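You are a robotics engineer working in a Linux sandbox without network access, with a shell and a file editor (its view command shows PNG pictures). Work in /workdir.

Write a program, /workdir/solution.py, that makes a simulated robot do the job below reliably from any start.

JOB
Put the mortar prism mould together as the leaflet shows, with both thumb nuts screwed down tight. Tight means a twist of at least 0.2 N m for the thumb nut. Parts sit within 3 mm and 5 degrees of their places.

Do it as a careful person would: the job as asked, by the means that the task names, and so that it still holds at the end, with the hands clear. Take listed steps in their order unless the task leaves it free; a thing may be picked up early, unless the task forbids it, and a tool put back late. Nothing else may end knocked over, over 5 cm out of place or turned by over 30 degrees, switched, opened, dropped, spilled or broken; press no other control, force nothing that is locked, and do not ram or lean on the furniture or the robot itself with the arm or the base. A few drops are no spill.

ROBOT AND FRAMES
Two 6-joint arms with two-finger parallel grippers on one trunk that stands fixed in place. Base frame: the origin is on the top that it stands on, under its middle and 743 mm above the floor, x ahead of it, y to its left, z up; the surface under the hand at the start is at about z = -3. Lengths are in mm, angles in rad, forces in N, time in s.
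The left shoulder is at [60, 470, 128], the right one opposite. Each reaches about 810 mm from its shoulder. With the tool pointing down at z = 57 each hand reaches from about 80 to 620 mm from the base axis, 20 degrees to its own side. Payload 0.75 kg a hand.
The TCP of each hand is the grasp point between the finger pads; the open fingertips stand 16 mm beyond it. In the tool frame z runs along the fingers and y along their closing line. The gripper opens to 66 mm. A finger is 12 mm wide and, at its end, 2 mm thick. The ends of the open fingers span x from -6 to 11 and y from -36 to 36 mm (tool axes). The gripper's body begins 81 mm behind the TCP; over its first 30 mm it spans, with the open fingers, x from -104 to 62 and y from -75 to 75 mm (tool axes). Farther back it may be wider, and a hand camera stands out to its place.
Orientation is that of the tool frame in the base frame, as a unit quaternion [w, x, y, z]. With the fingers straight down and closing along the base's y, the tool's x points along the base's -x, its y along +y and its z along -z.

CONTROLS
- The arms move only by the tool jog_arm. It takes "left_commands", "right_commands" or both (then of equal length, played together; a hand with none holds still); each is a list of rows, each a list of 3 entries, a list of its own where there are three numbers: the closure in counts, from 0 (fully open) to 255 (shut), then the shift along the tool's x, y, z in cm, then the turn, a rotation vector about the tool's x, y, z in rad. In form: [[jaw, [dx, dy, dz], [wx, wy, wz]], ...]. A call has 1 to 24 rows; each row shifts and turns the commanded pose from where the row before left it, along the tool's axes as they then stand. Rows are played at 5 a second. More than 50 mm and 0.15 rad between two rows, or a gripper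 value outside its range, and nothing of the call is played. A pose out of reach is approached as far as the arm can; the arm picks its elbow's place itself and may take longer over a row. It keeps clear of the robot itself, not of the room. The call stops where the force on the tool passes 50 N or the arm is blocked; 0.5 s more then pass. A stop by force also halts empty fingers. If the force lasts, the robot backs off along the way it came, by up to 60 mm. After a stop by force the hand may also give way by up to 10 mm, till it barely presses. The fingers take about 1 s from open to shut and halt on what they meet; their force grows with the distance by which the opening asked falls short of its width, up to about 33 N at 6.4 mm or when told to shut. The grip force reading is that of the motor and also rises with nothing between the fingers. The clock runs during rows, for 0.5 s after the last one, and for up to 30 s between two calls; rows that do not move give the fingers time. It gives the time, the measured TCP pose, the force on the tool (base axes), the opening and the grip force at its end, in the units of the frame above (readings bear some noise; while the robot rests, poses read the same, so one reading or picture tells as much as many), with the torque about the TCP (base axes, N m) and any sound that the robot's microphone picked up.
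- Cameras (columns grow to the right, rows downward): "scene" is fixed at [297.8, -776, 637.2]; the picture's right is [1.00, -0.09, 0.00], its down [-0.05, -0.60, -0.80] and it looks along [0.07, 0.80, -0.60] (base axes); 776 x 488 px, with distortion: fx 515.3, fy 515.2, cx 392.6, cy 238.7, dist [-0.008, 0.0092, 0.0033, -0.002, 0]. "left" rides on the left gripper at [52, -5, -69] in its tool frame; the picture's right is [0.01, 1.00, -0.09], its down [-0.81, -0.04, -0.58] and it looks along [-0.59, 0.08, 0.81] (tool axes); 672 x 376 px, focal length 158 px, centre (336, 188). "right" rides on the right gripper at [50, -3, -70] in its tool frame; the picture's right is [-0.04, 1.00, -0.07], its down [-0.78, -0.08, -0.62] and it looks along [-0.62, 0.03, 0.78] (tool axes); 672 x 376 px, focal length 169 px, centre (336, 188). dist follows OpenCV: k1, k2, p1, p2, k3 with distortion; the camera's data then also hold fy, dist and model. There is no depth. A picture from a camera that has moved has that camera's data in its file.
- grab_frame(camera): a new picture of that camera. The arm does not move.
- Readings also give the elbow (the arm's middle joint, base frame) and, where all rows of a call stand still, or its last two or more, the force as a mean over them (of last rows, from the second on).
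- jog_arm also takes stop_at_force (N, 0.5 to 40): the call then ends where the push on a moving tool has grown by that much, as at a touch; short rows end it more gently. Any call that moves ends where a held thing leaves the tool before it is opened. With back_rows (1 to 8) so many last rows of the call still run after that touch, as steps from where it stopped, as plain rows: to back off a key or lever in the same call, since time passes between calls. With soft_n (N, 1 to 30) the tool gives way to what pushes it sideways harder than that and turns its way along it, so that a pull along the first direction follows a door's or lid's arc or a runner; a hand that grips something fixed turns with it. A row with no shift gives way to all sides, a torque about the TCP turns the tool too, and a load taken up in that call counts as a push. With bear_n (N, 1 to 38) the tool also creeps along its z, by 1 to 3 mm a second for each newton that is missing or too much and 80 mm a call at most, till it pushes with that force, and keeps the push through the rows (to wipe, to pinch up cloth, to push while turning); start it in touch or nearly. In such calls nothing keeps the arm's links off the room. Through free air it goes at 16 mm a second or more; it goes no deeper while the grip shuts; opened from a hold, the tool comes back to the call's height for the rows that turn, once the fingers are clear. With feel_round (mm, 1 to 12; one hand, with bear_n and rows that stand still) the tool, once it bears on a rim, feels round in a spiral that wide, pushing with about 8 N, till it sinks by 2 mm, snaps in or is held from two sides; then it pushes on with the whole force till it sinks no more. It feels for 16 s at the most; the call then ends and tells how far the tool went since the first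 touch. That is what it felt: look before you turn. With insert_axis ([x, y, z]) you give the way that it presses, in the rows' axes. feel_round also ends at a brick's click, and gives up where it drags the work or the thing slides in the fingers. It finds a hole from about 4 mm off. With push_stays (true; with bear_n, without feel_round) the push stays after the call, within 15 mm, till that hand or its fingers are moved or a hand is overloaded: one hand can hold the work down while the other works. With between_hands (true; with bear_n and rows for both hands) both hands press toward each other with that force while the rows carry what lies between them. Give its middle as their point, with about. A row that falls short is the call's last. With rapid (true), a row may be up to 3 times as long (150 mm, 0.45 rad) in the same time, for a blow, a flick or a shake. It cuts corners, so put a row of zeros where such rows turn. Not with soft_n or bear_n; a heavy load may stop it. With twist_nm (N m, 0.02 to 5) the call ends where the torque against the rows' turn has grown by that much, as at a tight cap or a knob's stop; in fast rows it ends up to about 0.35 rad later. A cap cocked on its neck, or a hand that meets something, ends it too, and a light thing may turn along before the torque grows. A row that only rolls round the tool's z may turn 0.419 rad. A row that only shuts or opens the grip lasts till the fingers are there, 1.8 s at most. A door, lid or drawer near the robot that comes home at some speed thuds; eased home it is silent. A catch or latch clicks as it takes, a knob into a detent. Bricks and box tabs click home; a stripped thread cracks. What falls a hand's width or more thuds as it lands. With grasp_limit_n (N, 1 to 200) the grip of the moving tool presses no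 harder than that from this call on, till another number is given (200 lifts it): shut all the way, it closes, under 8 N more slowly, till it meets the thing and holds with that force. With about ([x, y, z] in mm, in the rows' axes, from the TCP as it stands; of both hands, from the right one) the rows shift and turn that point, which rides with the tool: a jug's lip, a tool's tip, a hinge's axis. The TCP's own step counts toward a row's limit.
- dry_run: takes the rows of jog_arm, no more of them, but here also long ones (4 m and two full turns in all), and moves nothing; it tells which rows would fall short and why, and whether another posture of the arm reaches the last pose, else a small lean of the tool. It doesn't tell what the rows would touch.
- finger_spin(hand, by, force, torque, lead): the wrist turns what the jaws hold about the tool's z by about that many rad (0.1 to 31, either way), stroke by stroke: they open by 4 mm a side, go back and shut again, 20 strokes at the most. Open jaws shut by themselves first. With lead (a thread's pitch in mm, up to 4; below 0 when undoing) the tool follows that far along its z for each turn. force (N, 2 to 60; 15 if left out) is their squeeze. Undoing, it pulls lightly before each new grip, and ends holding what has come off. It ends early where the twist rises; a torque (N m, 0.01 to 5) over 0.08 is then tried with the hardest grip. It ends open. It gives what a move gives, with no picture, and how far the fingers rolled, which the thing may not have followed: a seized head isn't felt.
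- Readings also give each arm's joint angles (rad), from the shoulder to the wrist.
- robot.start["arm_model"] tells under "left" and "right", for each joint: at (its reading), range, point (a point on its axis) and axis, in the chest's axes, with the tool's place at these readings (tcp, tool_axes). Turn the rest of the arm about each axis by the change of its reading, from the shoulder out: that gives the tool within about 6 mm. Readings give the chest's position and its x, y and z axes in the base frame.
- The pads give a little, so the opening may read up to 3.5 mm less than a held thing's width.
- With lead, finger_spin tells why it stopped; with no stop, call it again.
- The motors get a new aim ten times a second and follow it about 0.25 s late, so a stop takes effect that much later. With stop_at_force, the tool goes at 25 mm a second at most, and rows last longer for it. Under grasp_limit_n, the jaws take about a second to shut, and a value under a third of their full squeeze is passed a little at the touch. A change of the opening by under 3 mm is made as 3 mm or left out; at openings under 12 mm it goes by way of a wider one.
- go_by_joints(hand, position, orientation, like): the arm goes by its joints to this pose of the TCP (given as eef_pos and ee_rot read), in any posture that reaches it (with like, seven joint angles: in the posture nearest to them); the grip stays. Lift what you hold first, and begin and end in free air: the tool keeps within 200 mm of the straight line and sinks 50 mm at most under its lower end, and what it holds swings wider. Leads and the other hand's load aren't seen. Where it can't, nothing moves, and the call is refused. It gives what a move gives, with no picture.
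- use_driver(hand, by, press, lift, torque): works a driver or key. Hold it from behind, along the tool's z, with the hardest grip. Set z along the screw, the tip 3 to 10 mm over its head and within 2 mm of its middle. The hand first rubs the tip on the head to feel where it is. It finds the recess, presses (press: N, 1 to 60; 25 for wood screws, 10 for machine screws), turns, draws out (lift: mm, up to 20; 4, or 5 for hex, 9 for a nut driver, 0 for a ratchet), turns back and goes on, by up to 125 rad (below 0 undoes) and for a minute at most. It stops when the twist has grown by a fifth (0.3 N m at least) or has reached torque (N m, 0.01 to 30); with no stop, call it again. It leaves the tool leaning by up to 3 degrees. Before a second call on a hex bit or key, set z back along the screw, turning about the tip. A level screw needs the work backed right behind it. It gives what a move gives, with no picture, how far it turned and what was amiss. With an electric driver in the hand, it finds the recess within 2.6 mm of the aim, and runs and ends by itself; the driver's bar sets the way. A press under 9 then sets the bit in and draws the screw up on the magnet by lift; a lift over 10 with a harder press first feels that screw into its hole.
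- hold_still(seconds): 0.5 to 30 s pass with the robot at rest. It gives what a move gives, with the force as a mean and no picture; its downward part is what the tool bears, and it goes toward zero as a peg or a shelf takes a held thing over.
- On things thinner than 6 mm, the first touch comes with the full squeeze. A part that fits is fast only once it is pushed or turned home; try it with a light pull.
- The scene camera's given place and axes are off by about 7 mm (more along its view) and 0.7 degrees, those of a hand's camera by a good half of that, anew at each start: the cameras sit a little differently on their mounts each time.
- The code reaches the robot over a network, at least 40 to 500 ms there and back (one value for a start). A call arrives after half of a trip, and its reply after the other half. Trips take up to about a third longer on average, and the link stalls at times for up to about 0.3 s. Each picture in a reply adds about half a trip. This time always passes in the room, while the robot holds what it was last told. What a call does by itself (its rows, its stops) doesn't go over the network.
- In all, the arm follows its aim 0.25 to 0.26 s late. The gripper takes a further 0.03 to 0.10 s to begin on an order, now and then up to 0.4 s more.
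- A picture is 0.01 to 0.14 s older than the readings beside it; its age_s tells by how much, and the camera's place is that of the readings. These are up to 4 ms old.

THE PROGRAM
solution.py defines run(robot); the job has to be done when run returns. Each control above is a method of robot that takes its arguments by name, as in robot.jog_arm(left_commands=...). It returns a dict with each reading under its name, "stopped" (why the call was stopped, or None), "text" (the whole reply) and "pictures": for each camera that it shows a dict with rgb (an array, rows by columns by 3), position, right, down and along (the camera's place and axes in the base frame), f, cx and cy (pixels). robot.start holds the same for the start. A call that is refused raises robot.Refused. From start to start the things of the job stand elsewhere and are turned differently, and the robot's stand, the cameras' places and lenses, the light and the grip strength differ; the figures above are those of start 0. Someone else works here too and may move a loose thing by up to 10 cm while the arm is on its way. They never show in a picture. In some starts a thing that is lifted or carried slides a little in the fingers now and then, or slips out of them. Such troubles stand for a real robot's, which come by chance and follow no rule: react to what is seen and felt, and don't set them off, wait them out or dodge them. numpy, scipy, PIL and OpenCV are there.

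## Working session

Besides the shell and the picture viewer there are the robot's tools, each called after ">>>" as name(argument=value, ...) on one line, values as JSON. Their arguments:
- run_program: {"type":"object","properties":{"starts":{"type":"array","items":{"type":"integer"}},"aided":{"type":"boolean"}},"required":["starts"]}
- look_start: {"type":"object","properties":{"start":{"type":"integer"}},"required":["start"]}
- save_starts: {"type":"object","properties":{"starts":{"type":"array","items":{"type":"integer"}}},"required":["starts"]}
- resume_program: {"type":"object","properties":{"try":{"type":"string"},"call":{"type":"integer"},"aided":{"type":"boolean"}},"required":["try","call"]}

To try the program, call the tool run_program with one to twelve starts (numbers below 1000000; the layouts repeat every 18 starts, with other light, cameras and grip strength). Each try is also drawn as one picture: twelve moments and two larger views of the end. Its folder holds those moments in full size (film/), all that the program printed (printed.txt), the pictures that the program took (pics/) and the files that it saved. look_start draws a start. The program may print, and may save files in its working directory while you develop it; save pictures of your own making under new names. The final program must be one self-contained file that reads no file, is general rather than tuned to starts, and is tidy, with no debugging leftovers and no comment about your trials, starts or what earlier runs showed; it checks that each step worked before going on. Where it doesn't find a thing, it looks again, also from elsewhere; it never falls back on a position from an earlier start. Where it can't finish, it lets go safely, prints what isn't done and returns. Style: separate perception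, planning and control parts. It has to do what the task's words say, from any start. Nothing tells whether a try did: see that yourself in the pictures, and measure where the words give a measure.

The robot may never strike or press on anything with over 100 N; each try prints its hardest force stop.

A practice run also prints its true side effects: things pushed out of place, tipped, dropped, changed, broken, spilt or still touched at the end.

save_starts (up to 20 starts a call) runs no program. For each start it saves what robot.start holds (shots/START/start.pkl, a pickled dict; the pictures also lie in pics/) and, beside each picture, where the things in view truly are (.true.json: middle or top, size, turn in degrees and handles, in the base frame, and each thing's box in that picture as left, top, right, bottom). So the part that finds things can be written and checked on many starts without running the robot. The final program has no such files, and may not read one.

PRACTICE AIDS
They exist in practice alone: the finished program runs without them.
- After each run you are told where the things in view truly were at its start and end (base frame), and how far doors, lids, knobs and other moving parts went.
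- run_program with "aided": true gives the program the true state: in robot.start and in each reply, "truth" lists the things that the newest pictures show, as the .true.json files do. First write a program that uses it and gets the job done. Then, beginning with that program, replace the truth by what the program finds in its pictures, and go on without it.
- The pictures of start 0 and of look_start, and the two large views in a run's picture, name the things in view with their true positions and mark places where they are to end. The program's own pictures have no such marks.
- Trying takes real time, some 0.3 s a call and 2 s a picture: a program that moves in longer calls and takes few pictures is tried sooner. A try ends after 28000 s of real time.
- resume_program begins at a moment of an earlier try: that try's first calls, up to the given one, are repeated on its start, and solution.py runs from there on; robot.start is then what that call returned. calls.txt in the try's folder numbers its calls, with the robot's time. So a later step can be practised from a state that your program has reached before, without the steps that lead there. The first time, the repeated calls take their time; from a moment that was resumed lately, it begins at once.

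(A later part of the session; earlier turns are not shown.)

```bash
cd /workdir; ls; cd dev; ls; wc -l src/*.py; cat build.sh; cat devrun.py; cat devdrop.py
```

```text
__pycache__
dev
pics
runs
shots
solution.py
start0
view
aided.py
an2.py
an3.py
an4.py
an5.py
an6.py
bench.py
brief.sh
build.sh
cache0.py
col0.py
data.py
devdrop.py
devhooks.py
devrun.py
dims.py
div0.py
dr.sh
e1.py
e2.py
e3.py
e4.py
edit.py
err.py
exp1.py
exp2.py
exp3.py
exp_div.py
explib.py
fing.py
fing2.py
fit0.py
fit_005_start18.pkl
fit_005_start7.pkl
fit_005_start9.pkl
gam.py
jl.py
jl2.py
keep
layouts.py
lead0.py
lead1.py
lib.py
mont2.py
montage.py
mv.py
nut0.py
nut1.py
nut2.py
nut3.py
off1.py
off2.py
plan0.py
plot.py
rect.py
src
sum.sh
surv0.py
surv1.py
t1.py
t10.py
t11.py
t2.py
t3.py
t4.py
t5.py
t6.py
t7.py
t8.py
t9.py
tj.py
top0.py
tr.py
vis0.py
    99 src/00_head.py
   239 src/10_shapes.py
   220 src/20_model.py
   298 src/30_view.py
   115 src/35_search.py
   342 src/40_scene.py
   260 src/50_plan.py
   244 src/60_control.py
   436 src/70_job.py
  2253 total
#!/bin/bash
# usage: build.sh [extra files...]
cd /workdir/dev; cat src/*.py "$@" > ../solution.py; python3 -m py_compile ../solution.py
def _truth(job):
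    if 'truth' not in job.robot.start: return []
    return job.robot.grab_frame(camera='scene').get('truth', [])
def truth_of(job, part):
    T = [t for t in job.robot.last.get('truth', []) if t['name'].endswith(part.name)]
    if not T: return ''
    t = min(T, key=lambda t: norm(part.middle() - t['centre'])); return (t['centre'], t['yaw'], t['tilt'])
def report(job):
    for t in _truth(job):
        ps = [p for p in job.scene.parts if t['name'].endswith(p.name) and not p.held]
        d = min([norm(carry(p.matrix(), {BASE: (0, 0, 2), PLATE: (-8.6, 0, 20)}.get(p.name, p.shape.middle)) - t['centre']) for p in ps] + [999])
        if d > 11 and t['name'] != 'leaflet': say('   truth differs %.0f' % d, t['name'], t['centre'], t['yaw'], t['tilt'])
class _P(pickle.Pickler):
    def persistent_id(s, o):
        if isinstance(o, type) and globals().get(o.__name__) is o and o.__module__ == Job.__module__: return o.__name__
        if isinstance(o, Spy): return 'robot'
        if isinstance(o, Shape):
            for k, v in SHAPES.items():
                if v is o: return 'shape:' + k
def save(job, tag):
    fs = job.finger_sightings; job.finger_sightings = []
    with open('job_%04d.pkl' % job.robot.n, 'wb') as f: _P(f).dump(job)
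    job.finger_sightings = fs; say('SAVED', job.robot.n, 't=%.0f' % job.robot.t, 'real %.0f' % (time.time() - _t0))
def restore(path, robot):
    class U(pickle.Unpickler):
        def persistent_load(s, k): return robot if k == 'robot' else SHAPES[k[6:]] if k.startswith('shape:') else globals()[k]
    return U(open(path, 'rb')).load()
_t0 = time.time(); RESUME = '/workdir/runs/017_start2/job_0647.pkl'; MOST_TROUBLES = 6
def run(robot):
    robot = Spy(robot); resume = robot.start['t'] > 1
    try:
        job = restore(RESUME, robot) if resume else Job(robot)
        if resume: robot.n = int(RESUME[-8:-4])
        done = job.work(); job.stand_back()
        say('END', done, job.undone(), robot.n, robot.t, 'real %.0f' % (time.time() - _t0)); print('END', done, job.undone())
    except Exception:
        import traceback; say(traceback.format_exc()); raise
    finally: robot.dump()
MOST_TROUBLES = 14
DROPS = {PLATE: ['topple', 'swing'], NUT: [], DIVIDER: ['topple', 'swing', 'swing']}
SKIP_NUTS = True
if SKIP_NUTS:
    _undone = Job.undone; Job.undone = lambda self: [n for n in _undone(self) if n != NUT]
_deliver, _dropped = Job.deliver, set()
def _deliver_with_drop(self, direct=True):
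    arm, part = self.arm, self.arm.load
    k = sum(p.fitted for p in self.scene.named(part.name))
    if (part.name, k) in _dropped or k >= len(DROPS[part.name]) or self.move.kind == EDGEWISE or self.robot.start['t'] > 1: return _deliver(self, direct)
    _dropped.add((part.name, k)); rnd = np.random.default_rng(self.robot.n)
    if DROPS[part.name][k] == 'topple':
        self.planner.variation += self.robot.n
        for place in self.planner.rests(part, 400):
            where = shift(z=35) @ place_pose(place) @ (turn(y=-0.7) if part.name == PLATE else turn(x=0.5))
            joints = arm.model.joints_for(where @ inverse(part.pose()))
            if arm.model.leeway(joints) > 0.2 and where[0, 3] > 170 and self.planner.room(arm.model, [joints], hand_balls(66))[0] > 3: break
        self.travel(arm, joints)
    else:
        _, moves = self.planner.route(part, {self.move[:2]: (0.0, self.move.grasp)}, self.scene.free_seats(part.name))
        end = arm.model.joints_for(self.over(place_pose(moves[0].place) @ inverse(part.pose())))
        end = self.planner.path(arm.model, arm.joints(), end, arm.opening(), arm.load, [])[0]
        arm.swing(arm.joints() + rnd.uniform(0.15, 1) * (end - arm.joints()))
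    say('DROP', part.name, DROPS[part.name][k], self.robot.n, arm.tool()[:3, 3])
    arm.choose_opening(66 if DROPS[part.name][k] == 'topple' else arm.opening() + 6); arm.play([arm.aim] * 5)
    arm.slide(self.over(arm.tool())); arm.load = None; self.scene.parts.remove(part); arm.set_opening(0); arm.give_in()
Job.deliver = _deliver_with_drop
```

```bash
cd /workdir/dev; cat src/70_job.py
```

```text
# ======================================================================================
# The job
# ======================================================================================

MOST_TROUBLES = 25
MOST_MISSES = 3                                        # before a part is set down and taken anew
HOME = {PLATE: 3.2, DIVIDER: 7.0, NUT: 11.0}           # a part that rests less high over its seat is in it
TIGHT = 0.26                                           # N m beyond the wrist's friction


def is_tight(torques):
    """The readings scatter: it takes two that are high enough, or one that is well so."""
    return sum(int(torque > TIGHT) + int(torque > 1.3 * TIGHT) for torque in torques) > 1


class Job:
    def __init__(self, robot):
        self.robot = robot  # DEV
        self.arms = {side: Arm(robot, side) for side in ("left", "right")}
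        self.scene = Scene()
        self.planner = Planner(self.scene, {side: arm.model for side, arm in self.arms.items()})
        self.arm = self.arms["left"]         # the one at work
        self.move = None                     # by which it holds its load
        self.misses = 0                      # how often that load didn't go in
        self.finger_sightings = []

    # ---- getting about

    def travel(self, arm, joints):
        others = [self.scene.hand(other.tool(), other.opening()) for other in self.arms.values() if other is not arm]
        for posture in self.planner.path(arm.model, arm.joints(), joints, arm.opening(), arm.load, others):
            arm.swing(posture)
            say('       swung', arm.side, posture, fmt(six(arm.tool())))  # DEV

    def park(self, arm):
        joints = arm.model.solve(shift(290, math.copysign(540, arm.model.shoulder[1]), 210) @ down())
        if joint_distance(arm.joints(), joints) > 40:
            self.travel(arm, joints)

    def use(self, side):
        """Get the other arm out of the way of this one."""
        for arm in self.arms.values():
            if arm.side != side:
                self.park(arm)
        self.arm = self.arms[side]
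        return self.arm

    def over(self, tool):
        return before(tool, self.planner.headroom(self.arm.model, tool))

    def hover(self, tool):
        self.arm.model.forget_drift()
        self.travel(self.arm, self.arm.model.joints_for(self.over(tool)))

    def rise(self, carefully):
        top = self.over(self.arm.tool())
        self.arm.lift(carefully)
        self.arm.slide(top)

    # ---- looking

    def picture_of(self, target, height, yaw, aside=0.0):
        """A picture of a place by the arm at work, in a list that is empty if it can't get there."""
        joints = self.planner.viewpoint(self.arm.model, np.array(target, float), height, yaw, aside)
        if joints is None:
            return []
        if not self.arm.load:
            self.arm.choose_opening(FULL_OPENING)
        self.travel(self.arm, joints)
        return [self.arm.picture()]

    def views_of(self, target, height, yaws):
        """Look at a place with the arm that holds something, or else the nearer one."""
        if not self.arm.load and abs(target[1]) > 40:
            self.use("left" if target[1] > 0 else "right")
        return [self.arm.view_of(picture) for yaw in yaws for picture in self.picture_of(target, height, yaw, 70)]

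    def survey(self, variation):
        """Look over the whole bench with both hands; find the arms' errors and all things."""
        scene, pictures = self.scene, defaultdict(list)
        for (side, sign), (x, y, height, yaw) in itertools.product((("left", 1), ("right", -1)), SURVEY):
            pictures[self.use(side)] += self.picture_of((x, sign * y, 0), height + 30 * abs(variation), sign * yaw + variation / 2)
        self.finger_sightings = self.finger_sightings or [fit_mount(arm.model, pictures[arm], arm.opening()) for arm in pictures]
        views = [arm.view_of(picture) for arm in pictures for picture in pictures[arm]]
        scene.establish(views, self.finger_sightings)
        self.hunt(views, np.mean([part.middle() for part in scene.parts if not part.held] or [(300, 0, 0)], 0))

    def hunt(self, views, about):
        """Look for missing parts from ever more places, till all are found."""
        scene = self.scene
        for radius in (200, 300, 450, 800):
            if not scene.missing() or scene.base not in scene.parts:
                return
            for yaws in ((-1.5, 0.1), (0.8, -0.8), (-0.1, 1.5)):
                views += self.views_of(scene.least_seen(views, about), 210, yaws)
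            self.search(views, about, radius)
        if scene.missing():
            scene.parts = [part for part in scene.parts if part.held]
            raise Trouble("a part isn't to be found")

    def search(self, views, about, radius):
        scene = self.scene
        scene.review(views)
        if scene.base in scene.parts and scene.missing():
            for names, tumbled in (((PLATE, DIVIDER), False), ((PLATE, DIVIDER), True), ((NUT,), True)):
                scene.search(views, names, tumbled, partial(near_on_bench, about, radius))
            scene.review(views)
        for view in views[-4:]: note('around', view, scene)  # DEV

    def look_around(self, about, height=225):
        """Bring what is known up to date round a place."""
        about = np.r_[about[:2], 10]
        views = self.views_of(about, height, (-2.3, -0.8, 0.4, 1.9))
        self.search(views, about, 220)
        self.hunt(views, about)

    def see_load(self):
        """Look how the load lies in the hand now."""
        view, part = self.arm.look(), self.arm.load
        part.place(self.arm.model, part.pose(), IN_HAND)
        if part.name == DIVIDER and self.move.kind != EDGEWISE and abs(self.scene.follow_end(view, part, False)) > 6:
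            self.misses += 2
        mark = self.scene.refit([view], part)
        note('load', view, self.scene, '%.2f' % mark, fmt(part.error.value), self.arm.opening())  # DEV
        return view

    def take_bearings(self, views):
        """Find how the hand stands to the mould."""
        base = self.scene.base
        base.place(base.parent, base.local(), PLAY[BASE])
        mark = self.scene.refit(views, base)
        note('bearings', views[-1], self.scene, '%.2f' % mark, fmt(base.error.value), fmt(self.arm.model.drift.value))  # DEV
        if mark < 0.3:
            raise Trouble("the base isn't where it was")

    # ---- handling

    def reach(self, move):
        """Bring the open fingers round a part, looking at it on the way."""
        arm, part, views = self.arms[move.side], move.part, []
        self.arm, self.move = arm, move
        arm.choose_opening(approach_opening(part, move.kind))
        self.hover(part.pose() @ move.grasp)
        for height, across, within in ((34, 3.0, 4.0), (0, 0.9, 1.5)):
            views.append(arm.look())
            if part.fitted:
                self.take_bearings(views)
            mark = self.scene.refit(views, part)
            note('pick', views[-1], self.scene, '%.2f' % mark, fmt(part.error.value), fmt(arm.model.drift.value))  # DEV
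            if mark < SEEN:
                raise Trouble(f"the {part.name} isn't where it was")
            goal = before(part.pose() @ move.grasp, height)
            if is_rolled(goal):
                arm.slide(goal, 5.0)
            if arm.settle(goal, across=across, within=within) > 7:
                raise Trouble(f"the fingers don't get down to the {part.name}")

    def grip(self, part):
        self.arm.set_opening(0)
        if not self.has_hold(part):
            raise Trouble(f"the fingers missed the {part.name}")

    def has_hold(self, part):
        return abs(self.arm.opening() - grip_width(part, self.move.kind)) < 3.7

    def take(self, move):
        part = move.part
        self.reach(move)
        self.grip(part)
        say('   closed', self.arm.opening(), grip_width(part, move.kind), fmt(difference(part.pose() @ move.grasp, self.arm.tool())))  # DEV
        offset = difference(inverse(self.arm.tool()) @ part.pose() @ move.grasp, np.eye(4))
        self.arm.load, self.misses = part, 0
        part.place(self.arm.model, twist(offset * (1, 0, 1, 0, 1, 0)) @ inverse(move.grasp), IN_HAND)

    def pick(self, move):
        self.use(move.side)
        self.take(move)
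        self.rise(16 if move.part.name == DIVIDER else 8)
        self.see_load()

    def hand_over(self):
        """A part that was picked up lying goes to the other hand, which can stand it up."""
        giver, part, held, bench = self.arm, self.arm.load, self.move, self.scene.bench
        self.misses += 1
        joints, move = self.planner.meeting(giver.model, part)
        say('MEET', self.robot.n, joints, fmt(six(giver.model.tool(joints))), move.kind, move.grasp[:3, 3])  # DEV
        self.travel(giver, joints)
        self.see_load()
        in_hand = part.pose()
        part.place(bench, inverse(bench.pose()) @ giver.tool() @ in_hand, LOOSE)
        try:
            self.take(move)
        except Trouble:
            part.place(giver.model, in_hand, IN_HAND)
            self.arm, self.move = giver, held
            self.withdraw(self.arms[move.side])
            raise
        self.misses = MOST_MISSES
        self.withdraw(giver)
        self.see_load()

    def withdraw(self, arm):
        """Take a hand away from the part that the other one holds."""
        arm.load = None
        arm.set_opening(arm.opening() + 8)
        arm.slide(arm.tool() @ shift(z=-LOW_HOVER), 6.0)
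        self.park(arm)

    def lower(self, place):
        """Tells whether the load came to rest in the place."""
        home = HOME[self.arm.load.name] if place.entry else 10.0
        return self.arm.insert(place_pose(place), self.arm.load.pose(), place.entry, home) < home

    def lower_into_grooves(self, place):
        """An end that catches tips the divider in the fingers. That isn't felt, so the camera looks for it."""
        arm, part = self.arm, self.arm.load
        for depth in (4, 10, math.inf):
            left = arm.insert(place_pose(place), part.pose(), place.entry, HOME[DIVIDER], depth, guided=depth > 10)
            if left < HOME[DIVIDER]:
                return True
            if drop := self.scene.follow_end(arm.look(), part, True):
                part.place(arm.model, part.pose() @ shift(math.copysign(1.7, drop * part.pose()[0, 0])), SIDEWAYS)
            if drop or left > place.entry - depth:
                return False

    def put(self, place):
        """Lower the load into a place, and keep hold of it."""
        arm, part = self.arm, self.arm.load
        self.hover(place_pose(place) @ inverse(part.pose()))
        for heights in ((22, 8), (8,), (8,)):
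            views = []
            for height in heights:
                arm.settle(shift(z=place.entry + height) @ place_pose(place), part.pose(), across=2.0, within=0.3 * height)
                views.append(self.see_load())
                if place.parent is self.scene.base:
                    self.take_bearings(views)
            if self.lower_into_grooves(place) if part.name == DIVIDER and place.entry else self.lower(place):
                say('   inserted %.1f' % arm.miss(place_pose(place), part.pose())[0])  # DEV
                return
            say('   not inserted %.1f' % arm.miss(place_pose(place), part.pose())[0])  # DEV
            arm.lift(place_pose(place)[2, 3] + place.entry + 6 - carry(arm.tool(), part.outline())[:, 2].min(), part.pose())
            self.misses += 1
            if self.misses >= MOST_MISSES or not place.entry:
                break
        raise Trouble(f"the {part.name} doesn't go into its place")

    def release(self, place):
        """Count the load as standing in a place from now on."""
        part, self.arm.load = self.arm.load, None
        height = (self.arm.tool() @ part.pose() - place_pose(place))[2, 3] * (part.name == NUT and place.entry > 0)
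        part.place(place.parent, shift(z=height) @ place.local, FLAT)
        self.scene.register(part)

    def let_go(self, part):
        """Open the fingers, rise, and see that the part stays where it is."""
        scene, seat = self.scene, part.seat
        self.arm.set_opening(approach_opening(part, self.move.kind))
        self.rise(6)
        view = self.arm.look()
        if part.fitted:
            self.take_bearings([view])
        mark = agreement([view], part, scene.parts) if part.fitted else scene.refit([view], part)
        say('   left %.2f' % mark, fmt(part.error.value), truth_of(self, part))  # DEV
        scene.register(part)
        if mark < SEEN or part.seat != seat:
            raise Trouble(f"the {part.name} didn't stay where it was put")

    def turn_nut(self, start, end, stride, friction):
        """One stroke. It ends where the nut holds against it, and then gives the torques of the last strides."""
        torques = []
        for angle in np.linspace(start, end, 1 + math.ceil((end - start) / stride))[1:]:
            torque = self.arm.roll(angle) - friction
            say('     turn %.1f torque %.2f' % (angle, torque), self.arm.reading[self.arm.side + '_eef_pos'], self.arm.reading[self.arm.side + '_ft_force'], self.arm.opening())  # DEV
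            torques = (torques + [torque]) * bool(torque > TIGHT / 2)
            if len(torques) > 2 or is_tight(torques):
                break
        return torques

    def screw(self, nut):
        """Turn the nut between the fingers down its stud, stroke by stroke, till it is tight.

        Near the end the strides are short, since pads that slip for long walk off the head.
        """
        arm, seat = self.arm, seats(self.scene.base, NUT)[nut.seat]
        attitude, start, end = self.planner.stroke(arm.model, nut)
        rubbing = 0.5 * math.sin(lean(attitude))           # N m with which leaning pads rub on the head
        say('   stroke', start, end, 'tilt %.1f' % (180 - lean(attitude) / DEG))  # DEV
        frictions, unseen, stalls = [], math.inf, 0
        for turned in np.arange(0, 12 * 2 * math.pi, end - start):
            arm.set_opening(approach_opening(nut) - 5)
            frictions.append(arm.roll(start))
            if unseen > 4:
                self.take_bearings([arm.look()])
                unseen = 0.0
                say('     height %.1f' % height_over(nut, seat), truth_of(self, nut))  # DEV
            height = np.clip(height_over(nut, seat), 0, 8)
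            head = carry(place_pose(seat), (0, 0, height + nut.size * (NUT_TOP + HEAD_BOTTOM) / 2))
            arm.settle(shift(*head) @ attitude, shift(z=9 - 0.7 * height), across=0.7)
            self.grip(nut)
            if turned < 10:
                arm.bear_down()
            torques = self.turn_nut(start, end, 3.0 if height > 3.5 and turned < 20 else 0.25, np.median(frictions) + rubbing)
            unseen, stalls = unseen + end - start, (stalls + 1) * bool(torques)
            if height < 4 and (is_tight(torques) or stalls > 4):
                nut.tight = True
                return
            if stalls > 4:
                break
        raise Trouble("the thumb nut doesn't get tight")

    # ---- the order of the work

    def first_move(self, part, goals):
        """The cheapest way to begin with a part, if need be by standing it up: its cost and moves."""
        planner, place = self.planner, resting_place(part)
        holds = planner.holds(part, place)
        if part.name != NUT and not holds:
            return planner.easiest(part, place, EDGEWISE)
        return planner.route(part, holds, goals) if goals else planner.easiest(part, place)

    def fetch(self, name):
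        """Pick up that loose part of this name which has the easiest way to a seat, or else what blocks the seats."""
        scene = self.scene
        routes = [self.first_move(part, scene.free_seats(name)) for part in scene.loose(name)]
        if not any(moves for _, moves in routes):
            routes += [self.first_move(part, []) for other in KIT for part in scene.loose(other)
                       if scene.base.distance(part.outline()).min() < 3]
        _, moves = min(routes, key=lambda route: route[0])
        if not moves:
            scene.parts = [part for part in scene.parts if part not in scene.loose(name)]
            raise Trouble(f"no hand can bring the {name} to its place")
        say('ROUTE', name, self.robot.n, moves[0].part.middle(), [(m.side, m.kind, place_pose(m.place)[:3, 3].round()) for m in moves])  # DEV
        self.pick(moves[0])

    def deliver(self, direct=True):
        """Take the load to its seat or to a stop on the way there; failing that, set it aside."""
        planner, (side, kind, part, grasp, origin) = self.planner, self.move
        slip, holds = part.pose() @ grasp, {(side, kind): (0.0, grasp)}
        direct = (direct and part.name == self.undone()[0] and self.misses < MOST_MISSES
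                  and norm(slip[:3, 3]) < 18 and norm(rotation_vector(slip)) < 15 * DEG)
        moves = (planner.route(part, holds, self.scene.free_seats(part.name), direct)[1]
                 or planner.route(part, holds, planner.rests(part, 40))[1])
        if not moves and kind != EDGEWISE:
            raise Trouble(f"there is no place for the {part.name}")
        place = moves[0].place if moves else origin
        say('DELIVER', part.name, self.robot.n, [(m.side, m.kind, place_pose(m.place)[:3, 3].round()) for m in moves])  # DEV
        self.put(place)
        self.release(place)
        if part.name == NUT and part.fitted:
            self.screw(part)
        self.let_go(part)

    def tighten(self, nut):
        _, moves = self.planner.easiest(nut, Place(nut.parent, nut.local(), STUD_TOP))
        if not moves:
            raise Trouble("no hand can reach the thumb nut")
        self.use(moves[0].side)
        self.reach(moves[0])
        self.screw(nut)
        self.let_go(nut)

    def slack_nuts(self):
        return [nut for nut in self.scene.named(NUT) if nut.fitted and not nut.tight]

    def undone(self):
        """The parts that aren't yet as the leaflet shows, in its order."""
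        return [name for name, count in KIT.items()
                for _ in range(count - sum(part.fitted and (part.tight or name != NUT) for part in self.scene.named(name)))]

    def step(self):
        if self.arm.load and self.move.kind == EDGEWISE and self.misses < MOST_MISSES:
            self.hand_over()
        elif self.arm.load:
            self.deliver()
        elif self.undone()[0] == NUT and self.slack_nuts():
            self.tighten(self.slack_nuts()[0])
        else:
            self.fetch(self.undone()[0])

    def back_off(self):
        """After trouble, get the hand clear. Gives the place where it was."""
        arm, place = self.arm, self.arm.tool()[:3, 3]
        load, arm.load = arm.load, None
        arm.play([arm.joints() + arm.idle_lead] * 5)
        if load and self.has_hold(load):
            arm.load = load
        elif load:
            self.scene.parts.remove(load)
        if not arm.load and arm.jaw == 255 and arm.opening() > 3:
            arm.set_opening(arm.opening() + 12)
        if place[2] < 110:
            self.rise(6)
        return place

    def work(self):
        """Go on step by step, and look again after each trouble. Tells whether the job is done."""
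        troubles, shaken = 0, False
        for _ in range(200):
            try:
                if shaken and self.scene.base in self.scene.parts:
                    self.look_around(self.back_off())
                shaken = False
                save(self, 'step')  # DEV
                if self.scene.base not in self.scene.parts:
                    self.survey(math.sin(2.0 * troubles))
                    report(self)  # DEV
                elif self.undone():
                    self.step()
                else:
                    self.look_around(self.scene.base.middle(), 250)
                    if not self.undone():
                        return True
            except Trouble as trouble:
                print(f"Trouble: {trouble}.")
                say('TROUBLE', self.robot.n, trouble); report(self)  # DEV
                troubles, shaken = troubles + 1, True
                self.planner.variation = troubles
                if troubles > MOST_TROUBLES:
                    break
        return False

    def stand_back(self):
        """Set down what is still held, and take both hands away."""
        steps = [self.back_off] + [partial(self.deliver, False)] * bool(self.arm.load)
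        for step in steps + [partial(self.park, arm) for arm in self.arms.values()]:
            try:
                step()
            except Trouble as trouble:
                print(f"Trouble: {trouble}.")


def run(robot):
    job = Job(robot)
    done = job.work()
    job.stand_back()
    print("The mould is put together." if done else "Not done: " + ", ".join(job.undone() or ["the last check"]) + ".")
```

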